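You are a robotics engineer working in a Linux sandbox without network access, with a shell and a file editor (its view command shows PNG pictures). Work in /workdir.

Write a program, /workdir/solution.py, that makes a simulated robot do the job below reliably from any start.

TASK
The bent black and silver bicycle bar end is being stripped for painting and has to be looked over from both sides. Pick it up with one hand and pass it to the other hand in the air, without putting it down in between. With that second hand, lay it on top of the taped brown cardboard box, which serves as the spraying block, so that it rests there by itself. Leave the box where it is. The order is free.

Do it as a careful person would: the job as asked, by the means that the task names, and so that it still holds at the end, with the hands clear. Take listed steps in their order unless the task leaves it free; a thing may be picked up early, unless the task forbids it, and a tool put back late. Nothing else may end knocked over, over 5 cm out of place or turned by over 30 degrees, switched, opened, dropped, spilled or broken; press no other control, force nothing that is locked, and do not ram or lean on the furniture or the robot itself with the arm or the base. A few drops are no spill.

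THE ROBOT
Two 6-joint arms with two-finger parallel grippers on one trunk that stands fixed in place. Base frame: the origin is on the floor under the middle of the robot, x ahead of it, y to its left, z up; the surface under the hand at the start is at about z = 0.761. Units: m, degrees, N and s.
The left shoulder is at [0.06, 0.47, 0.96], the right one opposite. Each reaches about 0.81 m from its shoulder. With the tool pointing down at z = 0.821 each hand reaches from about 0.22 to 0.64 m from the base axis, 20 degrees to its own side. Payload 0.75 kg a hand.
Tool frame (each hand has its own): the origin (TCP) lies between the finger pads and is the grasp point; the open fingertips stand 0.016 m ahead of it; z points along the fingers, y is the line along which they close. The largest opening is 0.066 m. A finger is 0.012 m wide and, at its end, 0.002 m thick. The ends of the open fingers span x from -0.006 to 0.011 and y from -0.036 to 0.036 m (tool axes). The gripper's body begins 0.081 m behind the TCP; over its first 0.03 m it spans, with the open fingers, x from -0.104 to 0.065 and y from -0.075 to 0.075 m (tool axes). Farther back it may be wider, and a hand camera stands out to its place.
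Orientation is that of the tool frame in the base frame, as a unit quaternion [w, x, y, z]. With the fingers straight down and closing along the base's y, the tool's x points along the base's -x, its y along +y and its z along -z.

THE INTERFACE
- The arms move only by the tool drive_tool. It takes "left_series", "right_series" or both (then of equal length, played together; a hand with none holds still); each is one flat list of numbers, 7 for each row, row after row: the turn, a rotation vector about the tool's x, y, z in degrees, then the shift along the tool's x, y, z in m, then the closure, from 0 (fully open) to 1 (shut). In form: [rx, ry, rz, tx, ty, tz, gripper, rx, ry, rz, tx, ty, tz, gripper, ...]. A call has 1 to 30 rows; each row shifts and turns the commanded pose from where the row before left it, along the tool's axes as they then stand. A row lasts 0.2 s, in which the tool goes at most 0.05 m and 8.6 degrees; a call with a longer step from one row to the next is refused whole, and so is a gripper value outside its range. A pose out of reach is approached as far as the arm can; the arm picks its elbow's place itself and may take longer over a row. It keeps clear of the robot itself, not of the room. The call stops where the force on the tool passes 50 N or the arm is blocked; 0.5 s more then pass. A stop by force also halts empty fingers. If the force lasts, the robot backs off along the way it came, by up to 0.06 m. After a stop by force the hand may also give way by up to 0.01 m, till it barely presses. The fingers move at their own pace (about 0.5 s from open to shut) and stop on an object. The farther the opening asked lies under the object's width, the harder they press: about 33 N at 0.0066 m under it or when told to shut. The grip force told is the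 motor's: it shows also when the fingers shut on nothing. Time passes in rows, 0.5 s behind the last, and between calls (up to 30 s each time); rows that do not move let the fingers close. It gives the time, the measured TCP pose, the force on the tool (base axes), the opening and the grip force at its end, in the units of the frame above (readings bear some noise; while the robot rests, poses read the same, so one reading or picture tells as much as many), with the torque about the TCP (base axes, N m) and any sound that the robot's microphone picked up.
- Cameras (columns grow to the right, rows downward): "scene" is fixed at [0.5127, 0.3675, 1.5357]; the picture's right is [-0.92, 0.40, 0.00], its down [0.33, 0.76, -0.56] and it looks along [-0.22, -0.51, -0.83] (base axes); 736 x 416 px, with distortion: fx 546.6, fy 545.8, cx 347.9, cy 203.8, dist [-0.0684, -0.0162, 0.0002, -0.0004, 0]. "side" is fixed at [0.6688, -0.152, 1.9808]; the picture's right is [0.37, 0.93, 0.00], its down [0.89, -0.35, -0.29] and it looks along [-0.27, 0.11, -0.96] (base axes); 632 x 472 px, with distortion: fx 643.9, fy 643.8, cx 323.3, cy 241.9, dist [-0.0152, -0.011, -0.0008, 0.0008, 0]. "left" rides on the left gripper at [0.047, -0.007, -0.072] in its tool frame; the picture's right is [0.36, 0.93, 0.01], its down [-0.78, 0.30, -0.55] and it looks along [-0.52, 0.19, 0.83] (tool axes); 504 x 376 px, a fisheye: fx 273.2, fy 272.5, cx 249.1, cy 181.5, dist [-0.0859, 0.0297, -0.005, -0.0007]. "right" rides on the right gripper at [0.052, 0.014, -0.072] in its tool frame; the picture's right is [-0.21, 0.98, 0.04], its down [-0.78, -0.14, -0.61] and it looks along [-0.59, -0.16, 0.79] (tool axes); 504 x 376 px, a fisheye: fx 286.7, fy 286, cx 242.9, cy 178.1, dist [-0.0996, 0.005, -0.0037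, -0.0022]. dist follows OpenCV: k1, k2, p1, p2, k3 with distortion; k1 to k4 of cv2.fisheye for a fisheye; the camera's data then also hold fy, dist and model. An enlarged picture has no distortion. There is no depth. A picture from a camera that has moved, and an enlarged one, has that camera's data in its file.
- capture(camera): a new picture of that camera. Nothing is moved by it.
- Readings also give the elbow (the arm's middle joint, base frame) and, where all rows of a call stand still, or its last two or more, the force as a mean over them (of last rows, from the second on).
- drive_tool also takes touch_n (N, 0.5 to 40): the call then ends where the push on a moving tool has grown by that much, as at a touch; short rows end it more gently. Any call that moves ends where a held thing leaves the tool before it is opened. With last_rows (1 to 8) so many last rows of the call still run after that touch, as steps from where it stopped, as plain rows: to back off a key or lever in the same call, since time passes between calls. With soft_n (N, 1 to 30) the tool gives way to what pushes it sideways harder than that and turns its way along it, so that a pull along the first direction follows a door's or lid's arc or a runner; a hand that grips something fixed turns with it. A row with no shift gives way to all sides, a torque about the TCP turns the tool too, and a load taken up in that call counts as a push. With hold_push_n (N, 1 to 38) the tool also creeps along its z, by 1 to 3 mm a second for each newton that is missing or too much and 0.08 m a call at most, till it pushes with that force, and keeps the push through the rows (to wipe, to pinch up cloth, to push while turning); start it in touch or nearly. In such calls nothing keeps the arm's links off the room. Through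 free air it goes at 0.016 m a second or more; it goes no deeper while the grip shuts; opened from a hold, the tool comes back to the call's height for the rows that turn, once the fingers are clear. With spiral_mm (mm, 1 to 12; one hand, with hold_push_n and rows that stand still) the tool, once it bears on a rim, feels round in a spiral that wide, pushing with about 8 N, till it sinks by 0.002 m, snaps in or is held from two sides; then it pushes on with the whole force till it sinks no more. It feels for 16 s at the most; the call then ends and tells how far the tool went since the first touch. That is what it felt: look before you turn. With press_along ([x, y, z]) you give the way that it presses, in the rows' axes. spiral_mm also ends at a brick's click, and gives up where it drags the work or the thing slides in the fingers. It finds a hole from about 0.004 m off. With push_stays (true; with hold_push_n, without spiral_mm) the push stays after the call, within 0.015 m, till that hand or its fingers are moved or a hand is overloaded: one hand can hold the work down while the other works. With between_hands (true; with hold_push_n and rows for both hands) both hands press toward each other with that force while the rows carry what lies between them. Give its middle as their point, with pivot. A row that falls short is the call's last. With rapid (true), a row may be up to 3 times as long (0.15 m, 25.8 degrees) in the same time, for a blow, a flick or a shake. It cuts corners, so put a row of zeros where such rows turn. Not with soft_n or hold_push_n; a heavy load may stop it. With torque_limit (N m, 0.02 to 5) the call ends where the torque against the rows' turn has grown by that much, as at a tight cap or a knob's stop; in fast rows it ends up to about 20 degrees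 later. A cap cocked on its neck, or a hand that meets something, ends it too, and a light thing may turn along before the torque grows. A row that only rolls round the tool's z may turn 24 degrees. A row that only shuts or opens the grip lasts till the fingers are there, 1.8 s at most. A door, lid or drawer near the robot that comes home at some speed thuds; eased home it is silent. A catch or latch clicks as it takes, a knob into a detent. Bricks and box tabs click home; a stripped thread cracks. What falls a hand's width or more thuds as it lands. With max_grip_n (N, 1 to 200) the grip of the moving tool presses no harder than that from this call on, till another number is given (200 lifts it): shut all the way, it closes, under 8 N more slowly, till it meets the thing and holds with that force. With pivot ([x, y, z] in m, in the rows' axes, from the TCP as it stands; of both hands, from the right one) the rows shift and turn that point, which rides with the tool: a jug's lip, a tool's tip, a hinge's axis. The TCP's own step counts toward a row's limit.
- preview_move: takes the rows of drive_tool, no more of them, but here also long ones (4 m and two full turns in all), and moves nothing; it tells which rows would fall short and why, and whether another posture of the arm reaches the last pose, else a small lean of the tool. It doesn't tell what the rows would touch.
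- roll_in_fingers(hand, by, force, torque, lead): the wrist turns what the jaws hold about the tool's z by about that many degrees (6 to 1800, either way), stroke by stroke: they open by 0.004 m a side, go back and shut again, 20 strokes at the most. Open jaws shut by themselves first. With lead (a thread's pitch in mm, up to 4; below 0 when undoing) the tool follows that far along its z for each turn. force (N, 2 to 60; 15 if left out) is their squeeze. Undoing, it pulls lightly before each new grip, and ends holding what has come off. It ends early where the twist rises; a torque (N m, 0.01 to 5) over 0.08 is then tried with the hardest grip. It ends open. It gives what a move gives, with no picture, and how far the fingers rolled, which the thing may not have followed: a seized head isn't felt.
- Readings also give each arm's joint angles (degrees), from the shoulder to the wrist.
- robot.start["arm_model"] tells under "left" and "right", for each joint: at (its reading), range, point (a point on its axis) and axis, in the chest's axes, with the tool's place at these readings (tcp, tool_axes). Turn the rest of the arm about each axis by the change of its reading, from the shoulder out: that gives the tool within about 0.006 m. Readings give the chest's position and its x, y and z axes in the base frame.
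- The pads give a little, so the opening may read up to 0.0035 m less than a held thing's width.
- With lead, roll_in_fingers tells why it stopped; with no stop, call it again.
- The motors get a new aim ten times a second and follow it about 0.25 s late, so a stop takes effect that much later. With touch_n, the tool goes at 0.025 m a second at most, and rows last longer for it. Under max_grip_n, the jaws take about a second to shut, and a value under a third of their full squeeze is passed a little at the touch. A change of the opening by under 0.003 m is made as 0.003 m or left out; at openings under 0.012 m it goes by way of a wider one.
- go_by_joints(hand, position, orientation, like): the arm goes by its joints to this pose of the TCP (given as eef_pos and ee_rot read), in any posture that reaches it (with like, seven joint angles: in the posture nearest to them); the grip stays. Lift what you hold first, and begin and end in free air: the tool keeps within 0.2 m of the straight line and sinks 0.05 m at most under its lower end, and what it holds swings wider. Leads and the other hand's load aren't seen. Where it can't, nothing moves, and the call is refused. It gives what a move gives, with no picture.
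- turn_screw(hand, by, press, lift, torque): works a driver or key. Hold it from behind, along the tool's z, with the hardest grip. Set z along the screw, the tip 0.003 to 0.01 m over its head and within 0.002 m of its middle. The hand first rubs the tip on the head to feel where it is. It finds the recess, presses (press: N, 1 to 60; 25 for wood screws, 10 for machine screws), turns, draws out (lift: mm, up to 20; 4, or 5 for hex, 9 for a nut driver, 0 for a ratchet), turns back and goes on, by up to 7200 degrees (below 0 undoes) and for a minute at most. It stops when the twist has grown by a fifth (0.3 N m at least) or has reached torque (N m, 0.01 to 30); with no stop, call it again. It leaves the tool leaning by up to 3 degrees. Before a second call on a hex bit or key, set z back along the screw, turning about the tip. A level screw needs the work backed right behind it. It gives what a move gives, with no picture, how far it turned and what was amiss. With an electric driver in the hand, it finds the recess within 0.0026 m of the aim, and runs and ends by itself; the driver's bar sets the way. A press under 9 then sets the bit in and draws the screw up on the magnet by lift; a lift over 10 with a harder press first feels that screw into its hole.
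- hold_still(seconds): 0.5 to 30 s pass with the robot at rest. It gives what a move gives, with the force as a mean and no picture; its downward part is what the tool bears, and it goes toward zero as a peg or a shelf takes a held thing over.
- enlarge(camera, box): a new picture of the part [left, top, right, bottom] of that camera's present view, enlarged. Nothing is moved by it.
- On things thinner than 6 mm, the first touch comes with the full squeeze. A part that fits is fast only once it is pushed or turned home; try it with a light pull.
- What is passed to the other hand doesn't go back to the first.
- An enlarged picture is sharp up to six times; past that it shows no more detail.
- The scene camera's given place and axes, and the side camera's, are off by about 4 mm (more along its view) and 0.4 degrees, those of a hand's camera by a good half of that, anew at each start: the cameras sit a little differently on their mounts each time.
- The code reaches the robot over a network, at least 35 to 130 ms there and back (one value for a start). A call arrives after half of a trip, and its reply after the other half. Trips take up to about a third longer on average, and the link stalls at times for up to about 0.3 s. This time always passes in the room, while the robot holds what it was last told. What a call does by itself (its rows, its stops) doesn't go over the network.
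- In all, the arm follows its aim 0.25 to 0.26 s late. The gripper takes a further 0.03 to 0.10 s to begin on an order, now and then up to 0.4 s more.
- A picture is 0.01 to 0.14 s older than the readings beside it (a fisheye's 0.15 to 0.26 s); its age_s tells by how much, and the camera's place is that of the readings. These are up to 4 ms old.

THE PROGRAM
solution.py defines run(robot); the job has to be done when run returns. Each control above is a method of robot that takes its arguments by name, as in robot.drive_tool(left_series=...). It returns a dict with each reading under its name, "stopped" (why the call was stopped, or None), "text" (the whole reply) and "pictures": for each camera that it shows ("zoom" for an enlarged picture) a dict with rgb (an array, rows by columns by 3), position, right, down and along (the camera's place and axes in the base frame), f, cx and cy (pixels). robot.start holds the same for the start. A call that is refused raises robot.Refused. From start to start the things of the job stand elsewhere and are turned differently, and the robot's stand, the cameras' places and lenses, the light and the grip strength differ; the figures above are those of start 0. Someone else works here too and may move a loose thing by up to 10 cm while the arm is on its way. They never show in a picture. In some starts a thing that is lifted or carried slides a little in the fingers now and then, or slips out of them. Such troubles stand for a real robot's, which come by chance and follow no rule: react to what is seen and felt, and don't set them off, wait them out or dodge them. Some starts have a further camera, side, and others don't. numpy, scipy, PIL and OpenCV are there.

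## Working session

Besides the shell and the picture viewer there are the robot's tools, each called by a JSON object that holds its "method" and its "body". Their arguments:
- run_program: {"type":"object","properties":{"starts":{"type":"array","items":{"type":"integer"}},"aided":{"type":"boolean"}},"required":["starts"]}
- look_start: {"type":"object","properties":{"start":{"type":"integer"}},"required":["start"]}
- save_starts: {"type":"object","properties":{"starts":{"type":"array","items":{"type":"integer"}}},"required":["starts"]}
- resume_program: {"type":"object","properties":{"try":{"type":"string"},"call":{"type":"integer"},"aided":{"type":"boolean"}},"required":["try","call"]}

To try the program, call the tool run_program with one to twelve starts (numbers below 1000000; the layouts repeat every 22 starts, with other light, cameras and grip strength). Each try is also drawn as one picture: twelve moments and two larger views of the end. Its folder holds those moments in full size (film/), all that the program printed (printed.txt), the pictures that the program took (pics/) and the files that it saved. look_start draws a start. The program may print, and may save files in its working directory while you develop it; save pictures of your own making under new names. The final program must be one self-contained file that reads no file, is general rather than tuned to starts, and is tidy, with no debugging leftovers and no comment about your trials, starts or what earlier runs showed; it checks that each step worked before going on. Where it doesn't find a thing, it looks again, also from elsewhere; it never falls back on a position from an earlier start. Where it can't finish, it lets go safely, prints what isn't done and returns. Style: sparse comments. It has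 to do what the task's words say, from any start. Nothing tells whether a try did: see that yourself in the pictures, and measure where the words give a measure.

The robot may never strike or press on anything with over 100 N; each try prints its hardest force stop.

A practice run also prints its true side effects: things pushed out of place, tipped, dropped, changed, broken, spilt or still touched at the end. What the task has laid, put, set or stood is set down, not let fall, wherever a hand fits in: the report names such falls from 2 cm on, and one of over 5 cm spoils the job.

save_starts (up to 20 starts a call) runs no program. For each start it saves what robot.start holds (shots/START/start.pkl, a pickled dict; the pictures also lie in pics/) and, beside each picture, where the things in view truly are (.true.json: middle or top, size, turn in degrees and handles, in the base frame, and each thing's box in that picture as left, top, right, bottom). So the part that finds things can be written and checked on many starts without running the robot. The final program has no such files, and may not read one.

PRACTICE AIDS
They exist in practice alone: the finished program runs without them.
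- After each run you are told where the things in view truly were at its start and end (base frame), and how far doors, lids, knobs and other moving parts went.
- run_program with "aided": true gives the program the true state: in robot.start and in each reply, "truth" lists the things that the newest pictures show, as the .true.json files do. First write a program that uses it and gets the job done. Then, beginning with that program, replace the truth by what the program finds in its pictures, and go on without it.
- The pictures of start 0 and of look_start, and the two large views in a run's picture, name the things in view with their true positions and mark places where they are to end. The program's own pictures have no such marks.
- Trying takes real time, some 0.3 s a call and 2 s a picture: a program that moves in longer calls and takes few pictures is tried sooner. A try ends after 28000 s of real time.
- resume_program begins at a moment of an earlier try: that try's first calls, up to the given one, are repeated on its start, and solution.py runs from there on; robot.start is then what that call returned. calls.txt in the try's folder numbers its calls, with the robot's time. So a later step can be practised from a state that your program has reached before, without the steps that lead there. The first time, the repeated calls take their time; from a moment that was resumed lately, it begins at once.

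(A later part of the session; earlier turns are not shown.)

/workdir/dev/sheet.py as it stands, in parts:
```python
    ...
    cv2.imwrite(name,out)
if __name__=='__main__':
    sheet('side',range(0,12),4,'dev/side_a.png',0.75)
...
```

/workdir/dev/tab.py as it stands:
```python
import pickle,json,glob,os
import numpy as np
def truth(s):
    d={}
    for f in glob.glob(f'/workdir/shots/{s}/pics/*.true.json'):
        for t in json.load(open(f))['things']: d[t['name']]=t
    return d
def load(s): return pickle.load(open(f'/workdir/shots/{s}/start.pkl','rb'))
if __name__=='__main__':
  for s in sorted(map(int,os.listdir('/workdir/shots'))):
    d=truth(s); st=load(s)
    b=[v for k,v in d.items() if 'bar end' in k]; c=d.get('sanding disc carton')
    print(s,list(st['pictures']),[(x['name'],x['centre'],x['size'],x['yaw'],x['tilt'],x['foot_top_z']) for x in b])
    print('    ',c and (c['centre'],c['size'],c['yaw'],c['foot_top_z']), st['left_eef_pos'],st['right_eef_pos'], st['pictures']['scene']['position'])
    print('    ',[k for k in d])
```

View /workdir/dev/z.png

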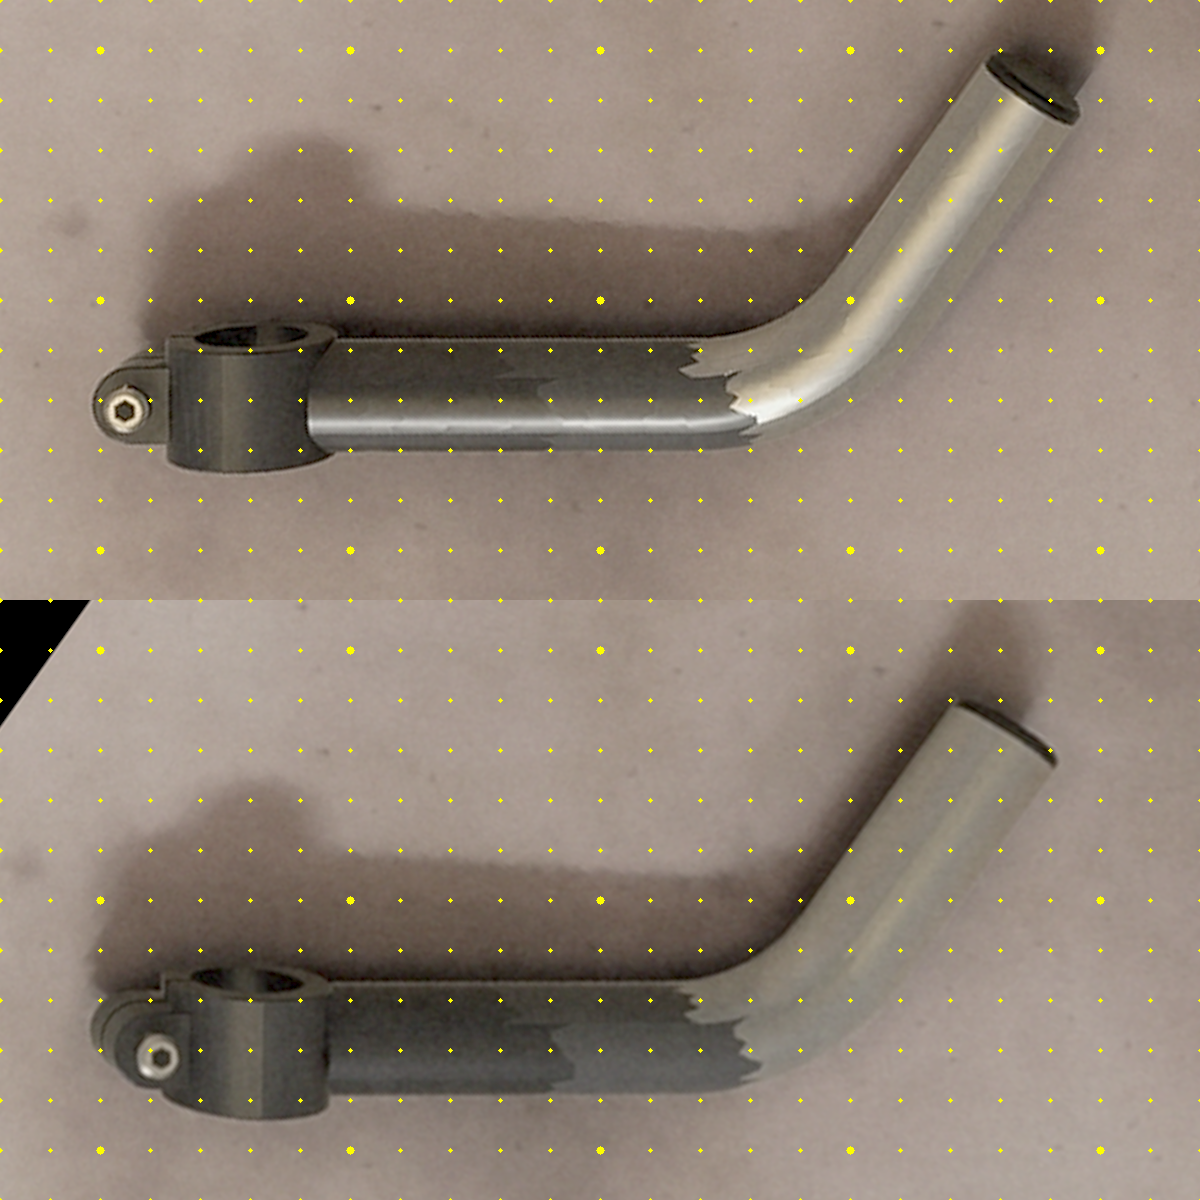

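```bash
cd /workdir; cat > solution.py <<'E'
import numpy as np, pickle, cv2
from scipy.spatial.transform import Rotation as Rot
np.set_printoptions(precision=4,suppress=True,linewidth=200)
def T_(R,p):
    T=np.eye(4); T[:3,:3]=R; T[:3,3]=p; return T
def axes(x,z):
    x=np.array(x,float); z=np.array(z,float); z/=np.linalg.norm(z); x-=z*(x@z); x/=np.linalg.norm(x)
    return np.c_[x,np.cross(z,x),z]
def sh(x=0,y=0,z=0): return T_(np.eye(3),[x,y,z])
def run(robot):
    log=[('start',{},robot.start)]; S={'r':robot.start}
    def call(name, **k):
        try: r=getattr(robot,name)(**k)
        except robot.Refused as e:
            print('REFUSED',name,e); return None
        log.append((name,k,r))
        if 'time' in r: S['r']=r
        if r['stopped']: print('STOPPED',r['stopped'])
        ex=[x for x in r if x not in robot.start and 'allow' not in x and 'mean' not in x and 'times' not in x and x!='taken']
        if ex: print('EXTRA',{x:r[x] for x in ex})
        return r
    def pose(h):
        q=S['r'][h+'_ee_rot']; return T_(Rot.from_quat(q[1:]+q[:1]).as_matrix(),S['r'][h+'_eef_pos'])
    cmd={h:pose(h) for h in ('left','right')}; grip={'left':0,'right':0}
    def report(h,tag):
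        P=pose(h); r=S['r']
        print(len(log)-1,tag,h,'pos',P[:3,3],'err mm',np.round(1000*(P[:3,3]-cmd[h][:3,3]),1),'deg',np.round(Rot.from_matrix(P[:3,:3]@cmd[h][:3,:3].T).as_rotvec(degrees=True),1),'F',r[h+'_contact_force'],'gap',r[h+'_finger_gap'],r[h+'_finger_force'],'q',r[h+'_joint angles'])
    def move(h,G,tag='',step=0.03,**k):
        A=cmd[h]; rv=Rot.from_matrix(A[:3,:3].T@G[:3,:3]).as_rotvec(); d=G[:3,3]-A[:3,3]
        n=int(max(1,np.ceil(np.linalg.norm(d)/step),np.ceil(np.degrees(np.linalg.norm(rv))/7)))
        rows=[]
        for i in range(n):
            R=A[:3,:3]@Rot.from_rotvec(rv*i/n).as_matrix()
            rows.append([*np.degrees(rv/n),*(R.T@d/n),grip[h]])
        for i in range(0,n,30): call('drive_tool',**{h+'_series':[float(x) for r in rows[i:i+30] for x in r]},**k)
        cmd[h]=G.copy(); report(h,tag)
    def setgrip(h,g,**k):
        grip[h]=g; call('drive_tool',**{h+'_series':[0,0,0,0,0,0,g]*3},**k); report(h,'grip')
    def look(*cams):
        for c in cams: r=call('capture',camera=c)
        T={t['name']:t for t in (r['truth']['things'] if isinstance(r['truth'],dict) else r['truth'])}
        b=T.get('left bar end'); print('   look',len(log)-1,b and (b['centre'],b['yaw'],b['tilt'],b['foot_top_z']),T.get('pinch bolt',{}).get('centre'))
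        return T
    def zoom(c):
        for cam in ('scene','side'):
            p=robot.start['pictures'][cam]; d=c-p['position']; z=d@p['along']; u=p['cx']+p['f']*d@p['right']/z; v=p['cy']+p['f']*d@p['down']/z; h=p['f']*0.15/z
            call('enlarge',camera=cam,box=[int(u-h),int(v-h),int(u+h),int(v+h)])
    T=look('side')
    b=T['left bar end']; box=T['sanding disc carton']; zt=box['foot_top_z'][0]
    a=np.radians(b['yaw']); ex=np.array([np.cos(a),np.sin(a),0]); ey=np.array([-np.sin(a),np.cos(a),0])
    o=np.array(b['centre'])-0.068*ex-0.0295*ey
    g=o+0.085*ex; g[2]=zt+0.02
    G=T_(axes(ex,[0,0,-1]),g)
    move('left',sh(z=0.12)@G,'above'); look('left')
    move('left',sh(z=0.05)@G,'above'); look('left')
    move('left',sh(z=0.015)@G,'near',step=0.01); look('left')
    move('left',sh(z=-0.012)@G,'down',step=0.003,touch_n=6); look('left'); zoom(g)
    print(S['r']['text'][-400:])
    cmd['left']=pose('left')
    move('left',sh(z=0.003)@cmd['left'],'back')
    setgrip('left',1); look('left')
    move('left',sh(z=0.15)@G,'lift'); look('left')
    H=np.array([0.42,0.0,zt+0.22])
    L=T_(axes([0,0,-1],[0,-1,0]),H)
    R=T_(axes([0,0,1],[0,1,0]),H+[0,0,0.043])
    move('right',R@sh(z=-0.15),'wait')
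    move('left',L,'present'); look('left','right')
    move('right',R@sh(z=-0.06),'standoff'); look('left','right'); zoom(H)
    move('right',R@sh(z=-0.002),'in',step=0.01); look('left','right'); zoom(H)
    setgrip('right',1); report('left',''); look('left','right')
    setgrip('left',0); report('right',''); look('right')
    move('left',L@sh(z=-0.15),'away'); look('left','right')
    a=np.radians(box['yaw']+20); ex=np.array([np.cos(a),np.sin(a),0])
    if ex[0]<0: ex=-ex
    ey=np.cross([0,0,-1],ex)
    g=np.array(box['centre'])-0.03*ex-0.02*ey; g[2]=box['foot_top_z'][1]+0.016
    G=T_(axes(-ex,[0,0,-1]),g)
    move('right',sh(z=0.1)@G,'over'); look('right')
    move('right',sh(z=0.03)@G,'over'); look('right')
    move('right',sh(z=-0.015)@G,'down',step=0.003,touch_n=4); look('right'); zoom(g)
    cmd['right']=pose('right')
    setgrip('right',0.3); look('right')
    move('right',sh(z=0.12)@G,'up'); look('right')
    pickle.dump(log,open('log.pkl','wb'))
E
```

```text
(no output)
```

{"method": "run_program", "body": {"starts": [0], "aided": true}}

```text
start 0: the program ran to its end; ended at 42 s after 50 calls; force stops 0; side effects: left bar end was dropped, not set down; left bar end was let fall 12 cm into its place; picture: runs/004_start0/film.png
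truly, at the start (base frame, m): left bar end middle [0.436, 0.071, 0.775], turned -78.0 degrees; sanding disc carton middle [0.45, -0.161, 0.798], turned -146.0 degrees; hand brush middle [0.497, -0.395, 0.8], turned 6.0 degrees; pinch bolt middle [0.39, 0.153, 0.782], turned -78.0 degrees; filter door middle [0.698, -0.275, 0.963], turned to 0.0 degrees (shut 0.0, open 110.0); extractor switch middle [0.694, -0.395, 1.05], turned to -0.0 degrees (shut 0.0, open 50.0); filter cartridge middle [0.758, -0.277, 0.943], turned -84.0 degrees; dust drawer middle [0.738, -0.279, 0.833], slid to 0.0 (shut 0.0, open 0.09); polishing mop middle [0.541, 0.233, 0.784], turned -115.0 degrees; steel plate middle [0.561, -0.573, 0.763], turned -75.0 degrees
truly, at the end (base frame, m): left bar end middle [0.465, 0.04, 0.775], turned -93.0 degrees; sanding disc carton middle [0.462, -0.171, 0.798], turned -144.0 degrees; pinch bolt middle [0.441, 0.131, 0.782], turned -93.0 degrees; hand brush middle [0.497, -0.395, 0.8], turned 6.0 degrees; polishing mop middle [0.541, 0.233, 0.784], turned -115.0 degrees; filter door middle [0.698, -0.275, 0.963], turned to 0.0 degrees (shut 0.0, open 110.0); filter cartridge middle [0.758, -0.277, 0.943], turned -84.0 degrees; dust drawer middle [0.738, -0.279, 0.833], slid to 0.0 (shut 0.0, open 0.09); extractor switch middle [0.694, -0.395, 1.05], turned to -0.0 degrees (shut 0.0, open 50.0); hex key middle [0.55, 0.366, 0.763], turned -36.0 degrees
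truly, parts that move: filter door turns from 0 (shut) to 110 (open) degrees: 0 at the start, 0 to 0 on the way, 0 at the end; extractor switch turns from 0 (shut) to 50 (open) degrees: -0 at the start, -0 to -0 on the way, -0 at the end; dust drawer slides from 0 (shut) to 90 (open) mm: 0 at the start, 0 to 0 on the way, 0 at the end; table crank turns from 0 (shut) to 8000 (open) degrees: -0 at the start, -0 to -0 on the way, -0 at the end
28, 0.072, 0.928], -68.0, 15, [0.891, 0.965]) [0.369, 0.144, 0.947]
EXTRA {'heard': 'thud'}
34 grip left pos [0.4106 0.0423 0.9333] err mm [ -9.4  42.3 -47.7] deg [  10.8 -101.2 -102. ] F [-5.5, 5.6, 1.8] gap 0.0659 0.1 q [44.8, 62.2, 0.0, 13.5, 18.0, 113.4, 172.2]
34  right pos [ 0.4192 -0.0028  1.0252] err mm [-0.8 -0.8  1.2] deg [-0.5 -0.2  0.3] F [-12.9, -11.0, 0.1] gap 0.0 25.8 q [36.6, 29.2, 0.0, 94.3, 111.7, 60.2, 50.5]
   look 35 ([0.465, 0.04, 0.775], -93.0, 4, [0.752, 0.798]) [0.441, 0.131, 0.782]
EXTRA {'left hand out of reach, approached as far as the arm can': 'row 1 (row 1: the arm is stretched; short by 0.027 m and 0.0 degrees)'}
36 away left pos [0.4106 0.0424 0.9367] err mm [  -9.4 -107.6  -44.3] deg [  11.  -101.4 -101.9] F [-4.1, 3.2, 2.3] gap 0.0659 0.1 q [44.8, 62.3, 0.0, 12.5, 18.0, 113.9, 172.4]
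   look 38 ([0.465, 0.04, 0.775], -93.0, 4, [0.752, 0.798]) [0.441, 0.131, 0.782]
39 over right pos [ 0.4174 -0.1727  0.9402] err mm [ 1.2  0.8 -9.8] deg [-0.8  1.3 -0.3] F [16.9, 13.7, 1.0] gap 0.0 26.1 q [39.7, 24.4, 0.0, 78.9, 0.2, 78.2, -14.2]
   look 40 ([0.465, 0.04, 0.775], -93.0, 4, [0.752, 0.798]) [0.441, 0.131, 0.782]
41 over right pos [ 0.4182 -0.1723  0.8877] err mm [2.  1.2 7.7] deg [ 0.5 -0.5  0.1] F [3.2, 3.4, 6.2] gap 0.0 25.9 q [39.7, 26.3, 0.0, 86.3, 0.0, 66.7, -14.4]
   look 42 ([0.465, 0.04, 0.775], -93.0, 4, [0.752, 0.798]) [0.441, 0.131, 0.782]
STOPPED stopped in row 16 (right hand): the force on the tool changed by as much as was asked; the commanded pose now lies on the row's line, as far along as the tool got
EXTRA {'stopped in row 16 (right hand)': "the force on the tool changed by as much as was asked; the commanded pose now lies on the row's line, as far along as the tool got"}
43 down right pos [ 0.4192 -0.1716  0.8498] err mm [ 3.   1.9 14.8] deg [ 0.8 -0.8  0.1] F [-3.9, -2.9, 0.7] gap 0.0 26.3 q [39.7, 29.5, 0.0, 88.8, 0.0, 60.7, -14.4]
   look 44 ([0.465, 0.04, 0.775], -93.0, 4, [0.752, 0.798]) [0.441, 0.131, 0.782]
47 grip right pos [ 0.4186 -0.1713  0.8504] err mm [-0.6  0.3  0.6] deg [-0.2  0.  -0. ] F [-7.9, -6.1, -0.2] gap 0.0459 0.1 q [39.8, 29.4, 0.0, 88.8, 0.1, 61.0, -14.4]
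   look 48 ([0.465, 0.04, 0.775], -93.0, 4, [0.752, 0.798]) [0.441, 0.131, 0.782]
49 up right pos [ 0.4146 -0.1743  0.9549] err mm [ -1.6  -0.8 -15.1] deg [-1.   1.3  0.1] F [-2.3, -1.3, -9.3] gap 0.0462 0.0 q [39.8, 23.3, 0.0, 77.7, 0.1, 80.7, -14.4]
   look 50 ([0.465, 0.04, 0.775], -93.0, 4, [0.752, 0.798]) [0.441, 0.131, 0.782]
```

```bash
cd /workdir/runs/004_start0; head -40 printed.txt | cut -c1-600
```

```text
   look 1 ([0.436, 0.071, 0.775], -78.0, 4, [0.752, 0.798]) [0.39, 0.153, 0.782]
2 above left pos [0.4096 0.0488 0.9049] err mm [-1.1  0.6  3.9] deg [ 0.1  0.3 -0.2] F [-17.3, 20.7, -3.6] gap 0.0659 0.0 q [50.2, 43.5, 0.0, 52.5, 0.2, 84.1, 152.0]
   look 3 ([0.436, 0.071, 0.775], -78.0, 4, [0.752, 0.798]) [0.39, 0.153, 0.782]
4 above left pos [0.4127 0.0458 0.8398] err mm [ 2.  -2.4  8.8] deg [-0.5 -0.2  0.1] F [4.0, -3.6, 4.9] gap 0.0659 0.0 q [50.2, 47.3, 0.0, 58.2, 0.2, 74.0, 152.2]
   look 5 ([0.436, 0.071, 0.775], -78.0, 4, [0.752, 0.798]) [0.39, 0.153, 0.782]
6 near left pos [0.4132 0.0451 0.8044] err mm [ 2.5 -3.1  8.4] deg [-0.6 -0.2  0.1] F [5.1, -4.5, 4.5] gap 0.0659 0.0 q [50.2, 50.1, 0.0, 59.9, 0.2, 69.4, 152.2]
   look 7 ([0.436, 0.071, 0.775], -78.0, 4, [0.752, 0.798]) [0.39, 0.153, 0.782]
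8 down left pos [0.4131 0.0456 0.7772] err mm [ 2.4 -2.6  8.2] deg [-0.5 -0.2  0.1] F [2.5, -1.9, 4.9] gap 0.0659 0.1 q [50.2, 52.6, 0.0, 60.5, 0.2, 66.3, 152.2]
   look 9 ([0.436, 0.071, 0.775], -78.0, 4, [0.752, 0.798]) [0.39, 0.153, 0.782]
.0, -0.003]
right_contact_force: [-0.2, 0.6, 0.8]
right_wrist_torque: [-0.11, 0.02, -0.01]
right_finger_gap: 0.0659
right_finger_force: 0.0
right_joint angles: [34.7, 6.9, 0.0, 90.3, 0.0, 83.6, 34.6]
right_elbow: [0.138, -0.4159, 1.2511]
left joints allow a turn about the tool's z of: [320.0, -20.0]
chest position: [-0.0, 0.0, 0.9602]
chest axes: [[1.0, 0.0, 0.0], [0.0, 1.0, 0.0], [0.0, 0.0, 1.0]]
12 back left pos [0.413  0.0457 0.7768] err mm [-0.1  0.1 -3.4] deg [0. 0. 0.] F [2.1, -1.7, 3.2] gap 0.0659 0.0 q [50.2, 52.7, 0.0, 60.5, 0.2, 66.3, 152.2]
13 grip left pos [0.4131 0.0461 0.7762] err mm [ 0.   0.5 -4. ] deg [0.1 0.1 0.1] F [7.5, -8.6, 3.5] gap 0.0216 33.3 q [50.1, 52.7, 0.0, 60.7, 0.2, 66.3, 152.2]
   look 14 ([0.439, 0.068, 0.778], -84.0, 7, [0.752, 0.804]) [0.401, 0.154, 0.782]
15 lift left pos [0.4068 0.0514 0.8997] err mm [ -3.9   3.2 -31.3] deg [ 2.1  2.1 -0.1] F [0.7, 1.5, -9.5] gap 0.0213 33.3 q [50.3, 45.3, 0.0, 50.3, 0.3, 87.3, 152.0]
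   look 16 ([0.433, 0.073, 0.902], -85.0, 7, [0.873, 0.931]) [0.396, 0.16, 0.911]
17 wait right pos [ 0.4203 -0.15    1.0298] err mm [0.3 0.  5.8] deg [-0.1 -0.9  0.6] F [3.7, -0.9, 5.0] gap 0.0659 0.0 q [18.4, 18.8, 0.0, 111.6, 101.7, 76.4, 47.3]
EXTRA {'left hand out of reach, approached as far as the arm can': 'row 5 (row 5: the arm is stretched; short by 0.005 m and 7.0 degrees)'}
18 present left pos [0.409  0.0417 0.9322] err mm [-11.   41.7 -48.8] deg [  10.5 -101.2 -102.3] F [-12.3, 10.2, -1.8] gap 0.0213 32.7 q [44.9, 61.1, 0.0, 15.9, 17.9, 112.2, 171.7]
   look 20 ([0.426, 0.071, 0.928], -68.0, 15, [0.891, 0.964]) [0.368, 0.143, 0.947]
21 standoff right pos [ 0.416  -0.0618  1.0255] err mm [-4.  -1.8  1.5] deg [-0.3 -0.2  0.5] F [-13.3, -8.5, 1.4] gap 0.0659 0.1 q [30.2, 24.0, 0.0, 103.7, 109.1, 66.7, 48.2]
   look 23 ([0.427, 0.071, 0.928], -68.0, 15, [0.891, 0.965]) [0.368, 0.143, 0.947]
26 in right pos [ 0.4196 -0.0044  1.0247] err mm [-0.4 -2.4  0.7] deg [-0.5 -0.2  0.2] F [-12.9, -12.8, 1.7] gap 0.0659 0.2 q [36.4, 29.2, 0.0, 94.5, 111.8, 60.3, 50.3]
   look 28 ([0.428, 0.072, 0.928], -68.0, 15, [0.891, 0.965]) [0.369, 0.144, 0.947]
31 grip right pos [ 0.4192 -0.0028  1.0252] err mm [-0.8 -0.8  1.2] deg [-0.5 -0.2  0.2] F [-14.7, -11.5, 0.8] gap 0.0 25.7 q [36.6, 29.2, 0.0, 94.3, 111.7, 60.2, 50.5]
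31  left pos [0.4102 0.0425 0.9324] err mm [ -9.8  42.5 -48.6] deg [  10.6 -101.  -102.1] F [-7.6, 6.5, 1.6] gap 0.0213 32.8 q [44.8, 62.0, 0.0, 13.9, 18.0, 113.3, 172.1]
   look 33 ([0.428, 0.072, 0.928], -68.0, 15, [0.891, 0.965]) [0.369, 0.144, 0.947]
EXTRA {'heard': 'thud'}
34 grip left pos [0.4106 0.0423 0.9333] err mm [ -9.4  42.3 -47.7] deg [  10.8 -101.2 -102. ] F [-5.5, 5.6, 1.8] gap 0.0659 0.1 q [44.8, 62.2, 0.0, 13.5, 18.0, 113.4, 172.2]
34  right pos [ 0.4192 -0.0028  1.0252] err mm [-0.8 -0.8  1.2] deg [-0.5 -0.2  0.3] F [-12.9, -11.0, 0.1] gap 0.0 25.8 q [36.6, 29.2, 0.0, 94.3, 111.7, 60.2, 50.5]
   look 35 ([0.465, 0.04, 0.775], -93.0, 4, [0.752, 0.798]) [0.441, 0.131, 0.782]
EXTRA {'left hand out of reach, approached as far as the arm can': 'row 1 (row 1: the arm is stretched; short by 0.027 m and 0.0 degrees)'}
```

View /workdir/runs/004_start0/film.png

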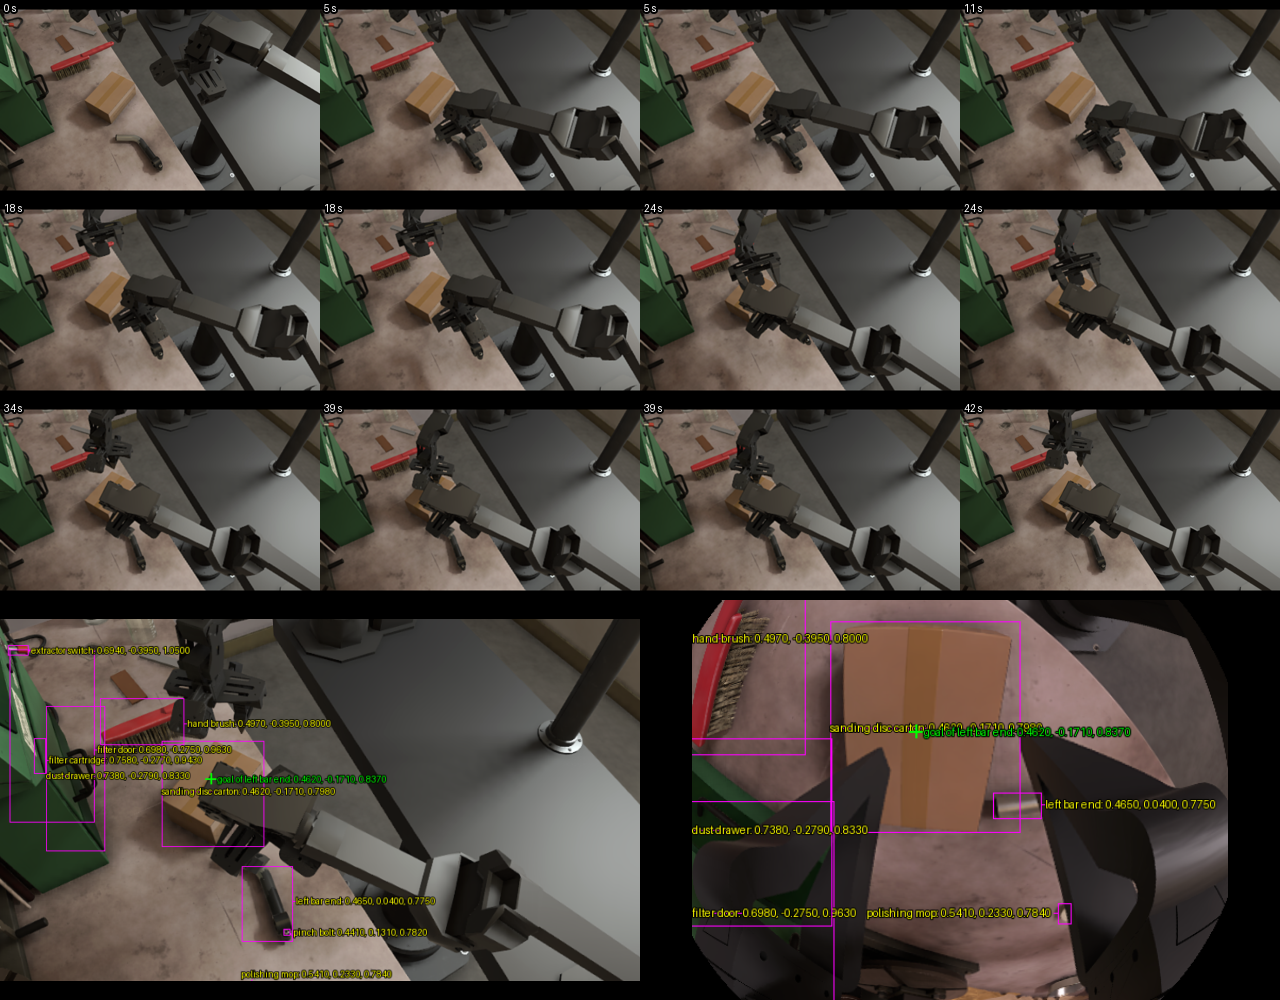

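```bash
cd /workdir; cat > dev/mont.py <<'E'
import sys,cv2,numpy as np,glob
def mont(ims,cols,name='/workdir/dev/z.png',sc=1.0,labels=None):
    ims=[cv2.resize(i,None,fx=sc,fy=sc,interpolation=cv2.INTER_AREA) if sc!=1 else i.copy() for i in ims]
    h=max(i.shape[0] for i in ims); w=max(i.shape[1] for i in ims)
    rows=(len(ims)+cols-1)//cols
    out=np.zeros((rows*h,cols*w,3),np.uint8)
    for k,i in enumerate(ims):
        if labels: cv2.putText(i,str(labels[k]),(5,16),0,0.5,(0,255,255),1)
        out[k//cols*h:k//cols*h+i.shape[0],k%cols*w:k%cols*w+i.shape[1]]=i
    cv2.imwrite(name,out)
if __name__=='__main__':
    run=glob.glob(f'/workdir/runs/{sys.argv[1]}*')[0]; cols=int(sys.argv[2]); sc=float(sys.argv[3])
    fs=[f for n in sys.argv[4:] for f in sorted(glob.glob(f'{run}/pics/{int(n):03d}_*.png'))]
    mont([cv2.imread(f) for f in fs],cols,sc=sc,labels=[f.split('/')[-1][:-4] for f in fs])
E
python3 dev/mont.py 004 3 1 3 5 7 9 14 16 23 40 42
python3 -c "
import pickle
for i,(n,k,r) in enumerate(pickle.load(open('runs/004_start0/log.pkl','rb'))):
    if n=='capture': print(i,[(t['centre'],t['yaw']) for t in r['truth'] if 'carton' in t['name']],end='; ')
print(r['truth'][:2])"
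```

```text
1 [([0.45, -0.161, 0.798], -146.0)]; 3 [([0.45, -0.161, 0.798], -146.0)]; 5 [([0.45, -0.161, 0.798], -146.0)]; 7 [([0.45, -0.161, 0.798], -146.0)]; 9 [([0.45, -0.161, 0.798], -146.0)]; 14 [([0.45, -0.161, 0.798], -146.0)]; 16 [([0.45, -0.161, 0.798], -146.0)]; 19 [([0.45, -0.161, 0.798], -146.0)]; 20 [([0.45, -0.161, 0.798], -146.0)]; 22 [([0.45, -0.161, 0.798], -146.0)]; 23 [([0.45, -0.161, 0.798], -146.0)]; 27 [([0.45, -0.161, 0.798], -146.0)]; 28 [([0.45, -0.161, 0.798], -146.0)]; 32 [([0.45, -0.161, 0.798], -146.0)]; 33 [([0.45, -0.161, 0.798], -146.0)]; 35 [([0.45, -0.161, 0.798], -146.0)]; 37 [([0.45, -0.161, 0.798], -146.0)]; 38 [([0.45, -0.161, 0.798], -146.0)]; 40 [([0.45, -0.161, 0.798], -146.0)]; 42 [([0.45, -0.161, 0.798], -146.0)]; 44 [([0.451, -0.161, 0.797], -146.0)]; 48 [([0.463, -0.17, 0.798], -144.0)]; 50 [([0.462, -0.171, 0.798], -144.0)]; [{'name': 'left bar end', 'centre': [0.465, 0.04, 0.775], 'size': [0.196, 0.083, 0.033], 'yaw': -93.0, 'tilt': 4, 'foot_top_z': [0.752, 0.798]}, {'name': 'sanding disc carton', 'centre': [0.462, -0.171, 0.798], 'size': [0.163, 0.11, 0.073], 'yaw': -144.0, 'tilt': 0, 'foot_top_z': [0.761, 0.834]}]
```

View /workdir/dev/z.png

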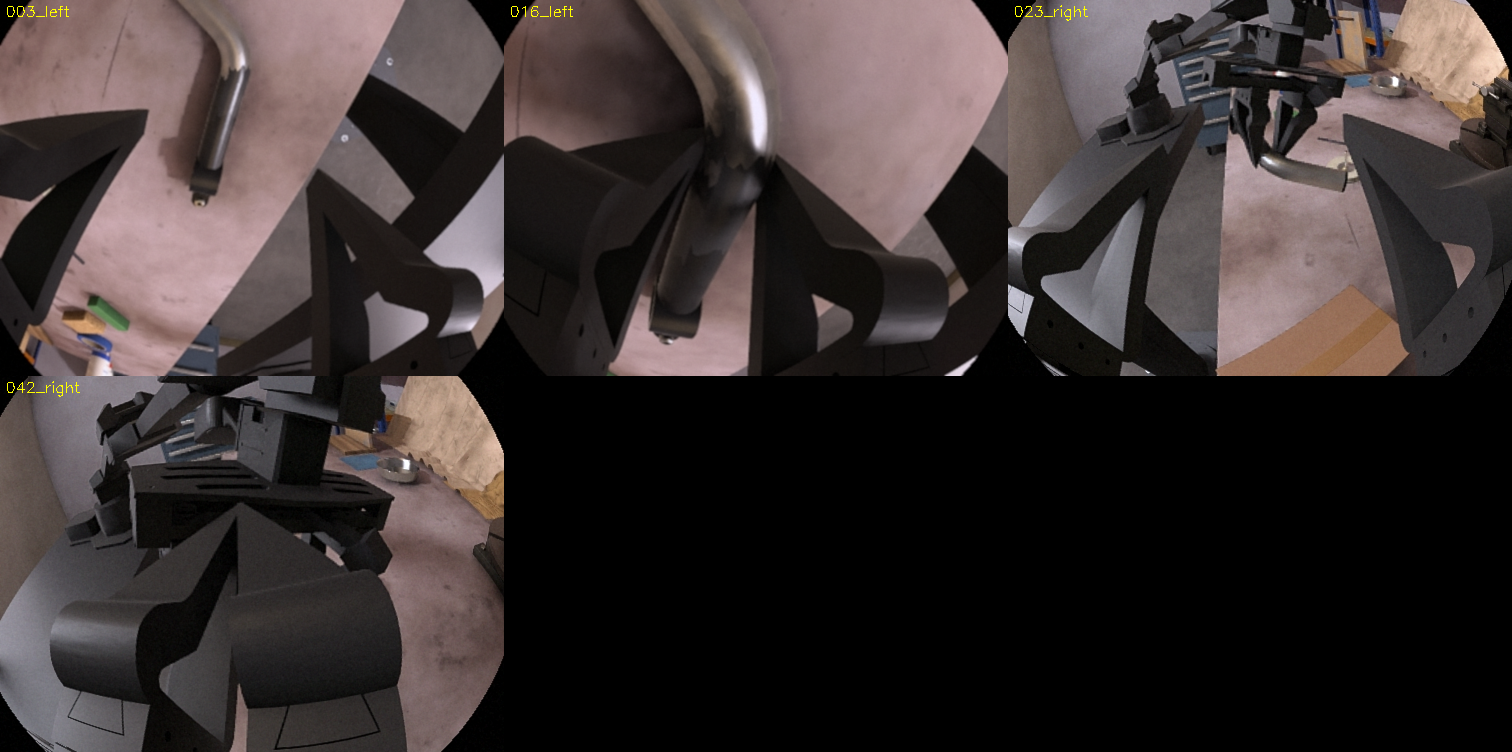

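```bash
cd /workdir; cat > dev/clear.py <<'E'
import sys; sys.path.insert(0,'/workdir/dev')
from tab import *
for s in range(22):
    d=truth(s); 
    if s+22<40: d={**truth(s+22),**d}
    b=d['left bar end']; c=d['sanding disc carton']; fd=d['filter door']
    piv=np.array(fd['pivot'][:2]); cen=np.array(fd['centre'][:2]); t=(cen-piv)/np.linalg.norm(cen-piv); n=np.array([-t[1],t[0]])
    f=lambda p:np.round([(np.array(p[:2])-cen)@n,(np.array(p[:2])-cen)@t],3)
    dist=lambda a,k: round(float(np.linalg.norm(np.array(a['centre'][:2])-d[k]['centre'][:2])),3) if k in d else None
    print(s,'bench yaw',round(np.degrees(np.arctan2(-n[1],-n[0]))),'handle',fd['handles'][0],'box',f(c['centre']),'bar',f(b['centre']),'mop',dist(b,'polishing mop'),'key',dist(b,'hex key'),'box',dist(b,'sanding disc carton'),'brush',dist(c,'hand brush'),'crank',f(d['table crank']['centre']) if 'table crank' in d else None,'H',f([0.42,0]))
E
python3 dev/clear.py
```

```text
0 bench yaw 6 handle [0.655, -0.161, 0.963] box [0.235 0.139] bar [0.225 0.371] mop 0.193 key 0.316 box 0.232 brush 0.239 crank None H [0.248 0.302]
1 bench yaw 6 handle [0.615, -0.204, 0.966] box [0.104 0.177] bar [0.161 0.479] mop 0.192 key 0.136 box 0.308 brush 0.296 crank [-0.164  0.228] H [0.204 0.341]
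2 bench yaw -1 handle [0.531, -0.091, 0.964] box [0.245 0.15 ] bar [0.101 0.356] mop 0.17 key 0.266 box 0.251 brush 0.25 crank None H [0.143 0.206]
3 bench yaw 7 handle [0.602, 0.025, 0.964] box [0.137 0.035] bar [0.244 0.269] mop 0.237 key 0.31 box 0.258 brush 0.154 crank None H [0.215 0.115]
4 bench yaw -3 handle [0.553, -0.228, 0.953] box [0.172 0.145] bar [0.168 0.355] mop 0.254 key 0.289 box 0.211 brush 0.247 crank [-0.165  0.227] H [0.175 0.34 ]
5 bench yaw 3 handle [0.622, -0.312, 0.97] box [0.224 0.097] bar [0.154 0.588] mop 0.148 key 0.153 box 0.496 brush 0.196 crank None H [0.215 0.44 ]
6 bench yaw -4 handle [0.59, -0.232, 0.965] box [0.189 0.225] bar [0.247 0.511] mop 0.221 key 0.277 box 0.292 brush 0.323 crank None H [0.217 0.337]
7 bench yaw 0 handle [0.637, -0.357, 0.97] box [0.176 0.093] bar [0.169 0.507] mop 0.18 key 0.183 box 0.414 brush 0.196 crank None H [0.248 0.475]
8 bench yaw -4 handle [0.576, -0.039, 0.961] box [0.224 0.028] bar [0.122 0.246] mop 0.182 key None box 0.241 brush 0.127 crank None H [0.19  0.147]
9 bench yaw -3 handle [0.617, -0.224, 0.965] box [0.145 0.165] bar [0.282 0.419] mop 0.208 key 0.307 box 0.289 brush 0.272 crank [-0.167  0.227] H [0.24  0.331]
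10 bench yaw 0 handle [0.602, -0.237, 0.955] box [0.257 0.237] bar [0.281 0.44 ] mop 0.193 key 0.281 box 0.205 brush 0.336 crank None H [0.211 0.356]
11 bench yaw -7 handle [0.629, -0.306, 0.968] box [0.149 0.126] bar [0.274 0.321] mop 0.213 key 0.346 box 0.232 brush 0.233 crank None H [0.276 0.396]
12 bench yaw 3 handle [0.604, -0.22, 0.965] box [0.133 0.135] bar [0.129 0.367] mop 0.177 key 0.295 box 0.231 brush 0.247 crank [-0.164  0.228] H [0.203 0.349]
13 bench yaw -1 handle [0.614, -0.268, 0.955] box [0.217 0.163] bar [0.149 0.429] mop 0.152 key 0.321 box 0.274 brush 0.261 crank None H [0.228 0.383]
14 bench yaw -3 handle [0.588, -0.338, 0.966] box [0.18  0.057] bar [0.27  0.441] mop 0.27 key 0.269 box 0.395 brush 0.159 crank None H [0.22  0.445]
15 bench yaw -1 handle [0.543, -0.212, 0.97] box [0.112 0.123] bar [0.164 0.434] mop 0.195 key 0.166 box 0.316 brush 0.243 crank [-0.165  0.227] H [0.157 0.328]
16 bench yaw 7 handle [0.633, -0.012, 0.968] box [0.195 0.07 ] bar [0.095 0.416] mop 0.131 key 0.269 box 0.36 brush 0.17 crank None H [0.242 0.155]
17 bench yaw 6 handle [0.657, -0.162, 0.971] box [0.237 0.071] bar [0.207 0.438] mop 0.241 key 0.209 box 0.368 brush 0.171 crank None H [0.25  0.303]
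18 bench yaw 5 handle [0.663, -0.197, 0.972] box [0.113 0.126] bar [0.182 0.468] mop None key None box 0.348 brush 0.247 crank None H [0.258 0.333]
19 bench yaw -4 handle [0.596, -0.402, 0.957] box [0.091 0.16 ] bar [0.303 0.584] mop 0.262 key 0.197 box 0.474 brush 0.287 crank [-0.164  0.228] H [0.234 0.507]
20 bench yaw -4 handle [0.599, -0.288, 0.962] box [0.246 0.234] bar [0.272 0.543] mop 0.228 key 0.238 box 0.31 brush 0.333 crank None H [0.229 0.394]
21 bench yaw 6 handle [0.62, -0.2, 0.966] box [0.227 0.185] bar [0.269 0.431] mop 0.228 key 0.258 box 0.25 brush 0.283 crank None H [0.207 0.34 ]
```

```bash
cd /workdir; cat > dev/p_geom.py <<'E'
import cv2
import numpy as np
from scipy.spatial.transform import Rotation

UP = np.array([0.0, 0.0, 1.0])
BENCH_Z = 0.761
OPENING = 0.066


# ---------------------------------------------------------------- geometry

def unit(v):
    v = np.asarray(v, float)
    return v / (np.linalg.norm(v, axis=-1, keepdims=True) + 1e-12)


def rot(v):
    return Rotation.from_rotvec(v).as_matrix()


def rotvec(R):
    return Rotation.from_matrix(R).as_rotvec()


def frame(R, p):
    T = np.eye(4)
    T[:3, :3], T[:3, 3] = R, p
    return T


def shift(x=0.0, y=0.0, z=0.0):
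    return frame(np.eye(3), [x, y, z])


def axes(x, z):
    z = unit(z)
    x = unit(x - z * np.dot(x, z))
    return np.column_stack([x, np.cross(z, x), z])


def heading(angle):
    return np.array([np.cos(angle), np.sin(angle), 0.0])


def apply(T, points):
    return np.asarray(points, float) @ T[:3, :3].T + T[:3, 3]


def inverse(T):
    return frame(T[:3, :3].T, -T[:3, :3].T @ T[:3, 3])


def nudge(twist, about):
    """The rigid motion that turns by twist[3:] about a point and shifts by twist[:3]."""
    R = rot(twist[3:6])
    return frame(R, about - R @ about + twist[:3])


def wrap(angle):
    return (angle + np.pi) % (2 * np.pi) - np.pi

E
cat > dev/p_arm.py <<'E'

# -------------------------------------------------------------------- arms

class Failure(Exception):
    pass


class Arm:
    """One arm: its kinematics, its commanded pose and its moves."""

    def __init__(self, job, name):
        self.job, self.name = job, name
        model = job.state["arm_model"][name]
        used = [i for i, a in enumerate(model["axis"]) if np.linalg.norm(a) > 0.5]
        self.used = used
        self.at = np.radians(model["at"])[used]
        self.range = np.radians(model["range"])[used]
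        self.points = np.array(model["point"])[used]
        self.axes = unit(np.array(model["axis"])[used])
        self.tool = frame(axes(np.array(model["tool_axes"][0]), model["tool_axes"][2]), model["tcp"])
        self.chest = shift(*job.state["chest position"])
        self.aim = self.pose
        self.closure = 0.0

    @property
    def pose(self):
        w, x, y, z = self.job.state[self.name + "_ee_rot"]
        return frame(Rotation.from_quat([x, y, z, w]).as_matrix(), self.job.state[self.name + "_eef_pos"])

    @property
    def joints(self):
        return np.radians(self.job.state[self.name + "_joint angles"])[self.used]

    @property
    def gap(self):
        return self.job.state[self.name + "_finger_gap"]

    def solve(self, goal, q):
        """Joint angles near q that reach the goal, whatever their limits; None if there are none."""
        for _ in range(25):
            T, pivots, directions = self.chest, [], []
            for p, a, R in zip(self.points, self.axes, rot(self.axes * (q - self.at)[:, None])):
                pivots.append(apply(T, p))
                directions.append(T[:3, :3] @ a)
                T = T @ frame(R, p - R @ p)
            T = T @ self.tool
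            error = np.r_[goal[:3, 3] - T[:3, 3], rotvec(goal[:3, :3] @ T[:3, :3].T)]
            if np.abs(error).max() < 3e-4:
                return q
            J = np.hstack([np.cross(directions, T[:3, 3] - np.array(pivots)), directions]).T
            step = np.linalg.solve(J.T @ J + 1e-5 * np.eye(6), J.T @ error)
            q = q + step * min(1.0, 0.3 / np.abs(step).max())
        return None

    def route(self, start, q, goal, stride=0.025, turn=7.0):
        """Poses on the straight way to the goal and the last joints, rolling the way the wrist allows."""
        A, B = start[:3, :3], goal[:3, :3]
        normal = np.cross(A[:, 2], B[:, 2])
        swing = unit(normal) * np.arctan2(np.linalg.norm(normal), A[:, 2] @ B[:, 2])
        short = rotvec((rot(swing) @ A).T @ B)[2]
        way = goal[:3, 3] - start[:3, 3]
        for roll in (short, short - np.copysign(2 * np.pi, short)):
            angle = np.degrees(np.hypot(np.linalg.norm(swing), roll))
            n = int(max(np.linalg.norm(way) / stride, angle / turn)) + 1
            poses, joints = [], q
            for t in np.arange(1, n + 1) / n:
                poses.append(frame(rot(t * swing) @ A @ rot(t * roll * UP), start[:3, 3] + t * way))
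                joints = self.solve(poses[-1], joints)
                if joints is None or (joints < self.range[:, 0]).any() or (joints > self.range[:, 1]).any():
                    break
            else:
                return poses, joints
        return None, None

    def within_roll(self, goal, margin=np.radians(4)):
        """The goal, turned a little if it lies in the gap between the wrist's two roll limits."""
        q = self.solve(goal, self.joints)
        if q is None:
            return goal
        limit = self.range[5, 1] - margin
        roll = q[5] if abs(q[5]) < limit + np.radians(14) and abs(q[5] - self.joints[5]) < 0.5 else wrap(q[5])
        excess = roll - np.clip(roll, -limit, limit)
        sense = np.sign(self.axes[5] @ self.tool[:3, 2])
        return goal @ frame(rot(-sense * excess * UP), [0, 0, 0])

    def drive(self, rows, **options):
        series = [float(v) for row in rows for v in (*row, self.closure)]
        return self.job.call("drive_tool", **{self.name + "_series": series}, **options)

    def move(self, goal, stride=0.025, turn=7.0, **options):
        """Command the goal; tells why the move was stopped, or None."""
        poses, _ = self.route(self.aim, self.joints, goal, stride, turn)
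        if poses is None:
            raise Failure(f"the {self.name} hand can't reach {np.round(goal[:3, 3], 3)}")
        for i in range(0, len(poses), 30):
            part = [self.aim] + poses[i:i + 30]
            steps = [inverse(a) @ b for a, b in zip(part, part[1:])]
            reply = self.drive([(*np.degrees(rotvec(s[:3, :3])), *s[:3, 3]) for s in steps], **options)
            self.aim = part[-1]
            if reply["stopped"] or "out of reach" in reply["text"]:
                self.aim = self.pose
                return reply["stopped"] or "out of reach"
        return None

    def step(self, goal, **options):
        """Move by what the reading lacks to the goal, which takes up the sag and lag of the joints."""
        now = self.pose
        R = goal[:3, :3] @ now[:3, :3].T @ self.aim[:3, :3]
        return self.move(frame(R, self.aim[:3, 3] + goal[:3, 3] - now[:3, 3]), **options)

    def settle(self, goal, tolerance=0.003, tries=4, **options):
        for _ in range(tries):
            if np.linalg.norm(goal[:3, 3] - self.pose[:3, 3]) < tolerance:
                break
            stopped = self.step(goal, **options)
            if stopped:
                return stopped
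        return None

    def grip(self, closure, **options):
        self.closure = closure
        self.drive([np.zeros(6)] * 3, **options)

E
cat > dev/p_log.py <<'E'


import pickle as _pk, traceback as _tb
np.set_printoptions(precision=4, suppress=True, linewidth=200)
_run = run
class _Log:
    def __init__(s, robot): s.r = robot; s.start = robot.start; s.Refused = robot.Refused; s.log = [('start', {}, robot.start)]
    def __getattr__(s, n):
        def f(**k):
            r = getattr(s.r, n)(**k); s.log.append((n, k, r))
            if r.get('stopped') or r.get('heard'): print('   #', len(s.log) - 1, (r.get('stopped') or '')[:110], r.get('heard') or '')
            return r
        return f
def run(robot):
    global _L
    _L = _Log(robot)
    try: _run(_L)
    except Exception: print(_tb.format_exc())
    _pk.dump(_L.log, open('log.pkl', 'wb'))
E
cat > dev/p_aided.py <<'E'

class Job:
    def __init__(s, robot):
        s.robot=robot; s.state=dict(robot.start); s.truth={t['name']:t for t in robot.start['truth']}
        s.left,s.right=Arm(s,'left'),Arm(s,'right')
    def call(s,name,**k):
        r=getattr(s.robot,name)(**k); s.state.update(r); s.truth.update({t['name']:t for t in r['truth']}); return r
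    def rep(s,a,tag):
        P=a.pose; r=s.state; h=a.name
        print(len(_L.log)-1,tag,h,P[:3,3],'lag',np.round(1000*(P[:3,3]-a.aim[:3,3])),'F',r[h+'_contact_force'],'gap',a.gap,r[h+'_finger_force'])
    def look(s,*cams):
        for c in cams: s.call('capture',camera=c)
        b=s.truth['left bar end']; print('   look',len(_L.log)-1,b['centre'],b['yaw'],b['tilt'])
    def zoom(s,c,rad=0.15):
        for cam in ('scene','side'):
            if cam not in s.robot.start['pictures']: continue
            p=s.robot.start['pictures'][cam]; d=c-p['position']; z=d@p['along']; u=p['cx']+p['f']*d@p['right']/z; v=p['cy']+p['f']*d@p['down']/z; h=p['f']*rad/z
            try: s.call('enlarge',camera=cam,box=[int(u-h),int(v-h),int(u+h),int(v+h)])
            except s.robot.Refused as e: print('refused',e)
    def go(s,a,G,tag,**k):
        a.move(G,**k); a.settle(G); s.rep(a,tag)
    def do(s):
        L,R=s.left,s.right
        b=s.truth['left bar end']; box=s.truth['sanding disc carton']; zt=box['foot_top_z'][0]; bc=np.array(box['centre'])
        down=axes(np.array([-1.,0,0]),-UP)
        if L.pose[1,3]<bc[1]+0.28: L.move(frame(down,[0.3,bc[1]+0.3,1.04]))
        s.go(R,frame(down,[max(bc[0]-0.1,0.26),bc[1],zt+0.27]),'boxlook'); s.look('right'); s.zoom(bc)
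        fd=s.truth['filter door']
        H=np.array([fd['handles'][0][0]-0.16,np.clip(b['centre'][1],-0.08,0.12),zt+0.225])
        take=frame(axes(UP,[0,1,0]),H)
        wait=take.copy(); wait[1,3]=min(H[1]-0.2,b['centre'][1]-0.27)
        R.move(wait); s.rep(R,'wait')
        s.look('scene'); s.zoom(np.array(b['centre']))
        def grasp():
            b=s.truth['left bar end']
            a=np.radians(b['yaw']); ex=heading(a); ey=np.cross(UP,ex)
            g=np.array(b['centre'])+(0.085-0.068)*ex-0.0295*ey; g[2]=zt+0.018
            sg=1 if ex[0]>0 else -1
            return L.within_roll(frame(axes(sg*ex,-UP),g)),sg
        G,sg=grasp()
        s.go(L,shift(z=0.14)@G@shift(x=0.02),'above'); s.look('left')
        G,sg=grasp()
        s.go(L,shift(z=0.06)@G,'near'); s.look('left')
        G,sg=grasp()
        L.settle(shift(z=0.02)@G); s.rep(L,'pre')
        L.step(shift(z=-0.012)@G,stride=0.003,touch_n=4); s.rep(L,'touch'); print('   bench',zt,'touch-bench',L.pose[2,3]-zt)
        L.settle(shift(z=0.003)@L.pose,tolerance=0.002); s.rep(L,'back'); s.look('left')
        L.grip(1); s.rep(L,'grip')
        L.move(shift(z=0.16)@G); s.rep(L,'lift'); s.look('left')
        give=frame(axes(sg*UP,[0,-1,0]),H+[0,0.009,0.045])
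        s.go(L,give,'give'); s.look('left')
        s.go(R,take@shift(z=-0.1),'standoff'); s.look('right'); s.zoom(H+[0,0,0.03])
        R.settle(take@shift(z=-0.045)); s.rep(R,'close'); s.look('right')
        R.settle(take,stride=0.008); s.rep(R,'in'); s.look('right','left')
        R.grip(1); s.rep(R,'grip'); s.rep(L,'')
        if not 0.017<R.gap<0.03: print('NO GRIP'); return
        L.grip(0); s.rep(R,'alone')
        L.move(give@shift(z=-0.15)); s.rep(R,'alone'); s.look('right')
        ex=heading(np.radians(box['yaw']+20))
        if ex[0]<0: ex=-ex
        g=bc-0.035*ex-0.015*np.cross(-UP,ex); g[2]=box['foot_top_z'][1]+0.018
        G=R.within_roll(frame(axes(ex,-UP),g))
        M=G.copy(); M[:3,3]=[H[0],H[1]-0.05,zt+0.2]
        R.move(M); s.rep(R,'turned'); s.look('right')
        s.go(R,shift(z=0.08)@G,'over'); s.look('right'); s.zoom(bc+[0,0,0.06],0.17)
        R.settle(shift(z=0.03)@G); s.rep(R,'pre'); s.look('right')
        R.step(shift(z=-0.015)@G,stride=0.003,touch_n=3); s.rep(R,'touch'); print('   touch-top',R.pose[2,3]-box['foot_top_z'][1]); s.look('right')
        R.settle(shift(z=0.003)@R.pose,tolerance=0.002); s.rep(R,'back')
        R.grip(0.3); s.look('right')
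        R.move(shift(z=0.12)@G); s.look('right'); s.zoom(bc)
def run(robot): Job(robot).do()
E
cat dev/p_geom.py dev/p_arm.py dev/p_aided.py dev/p_log.py > solution.py
```

```text
(no output)
```

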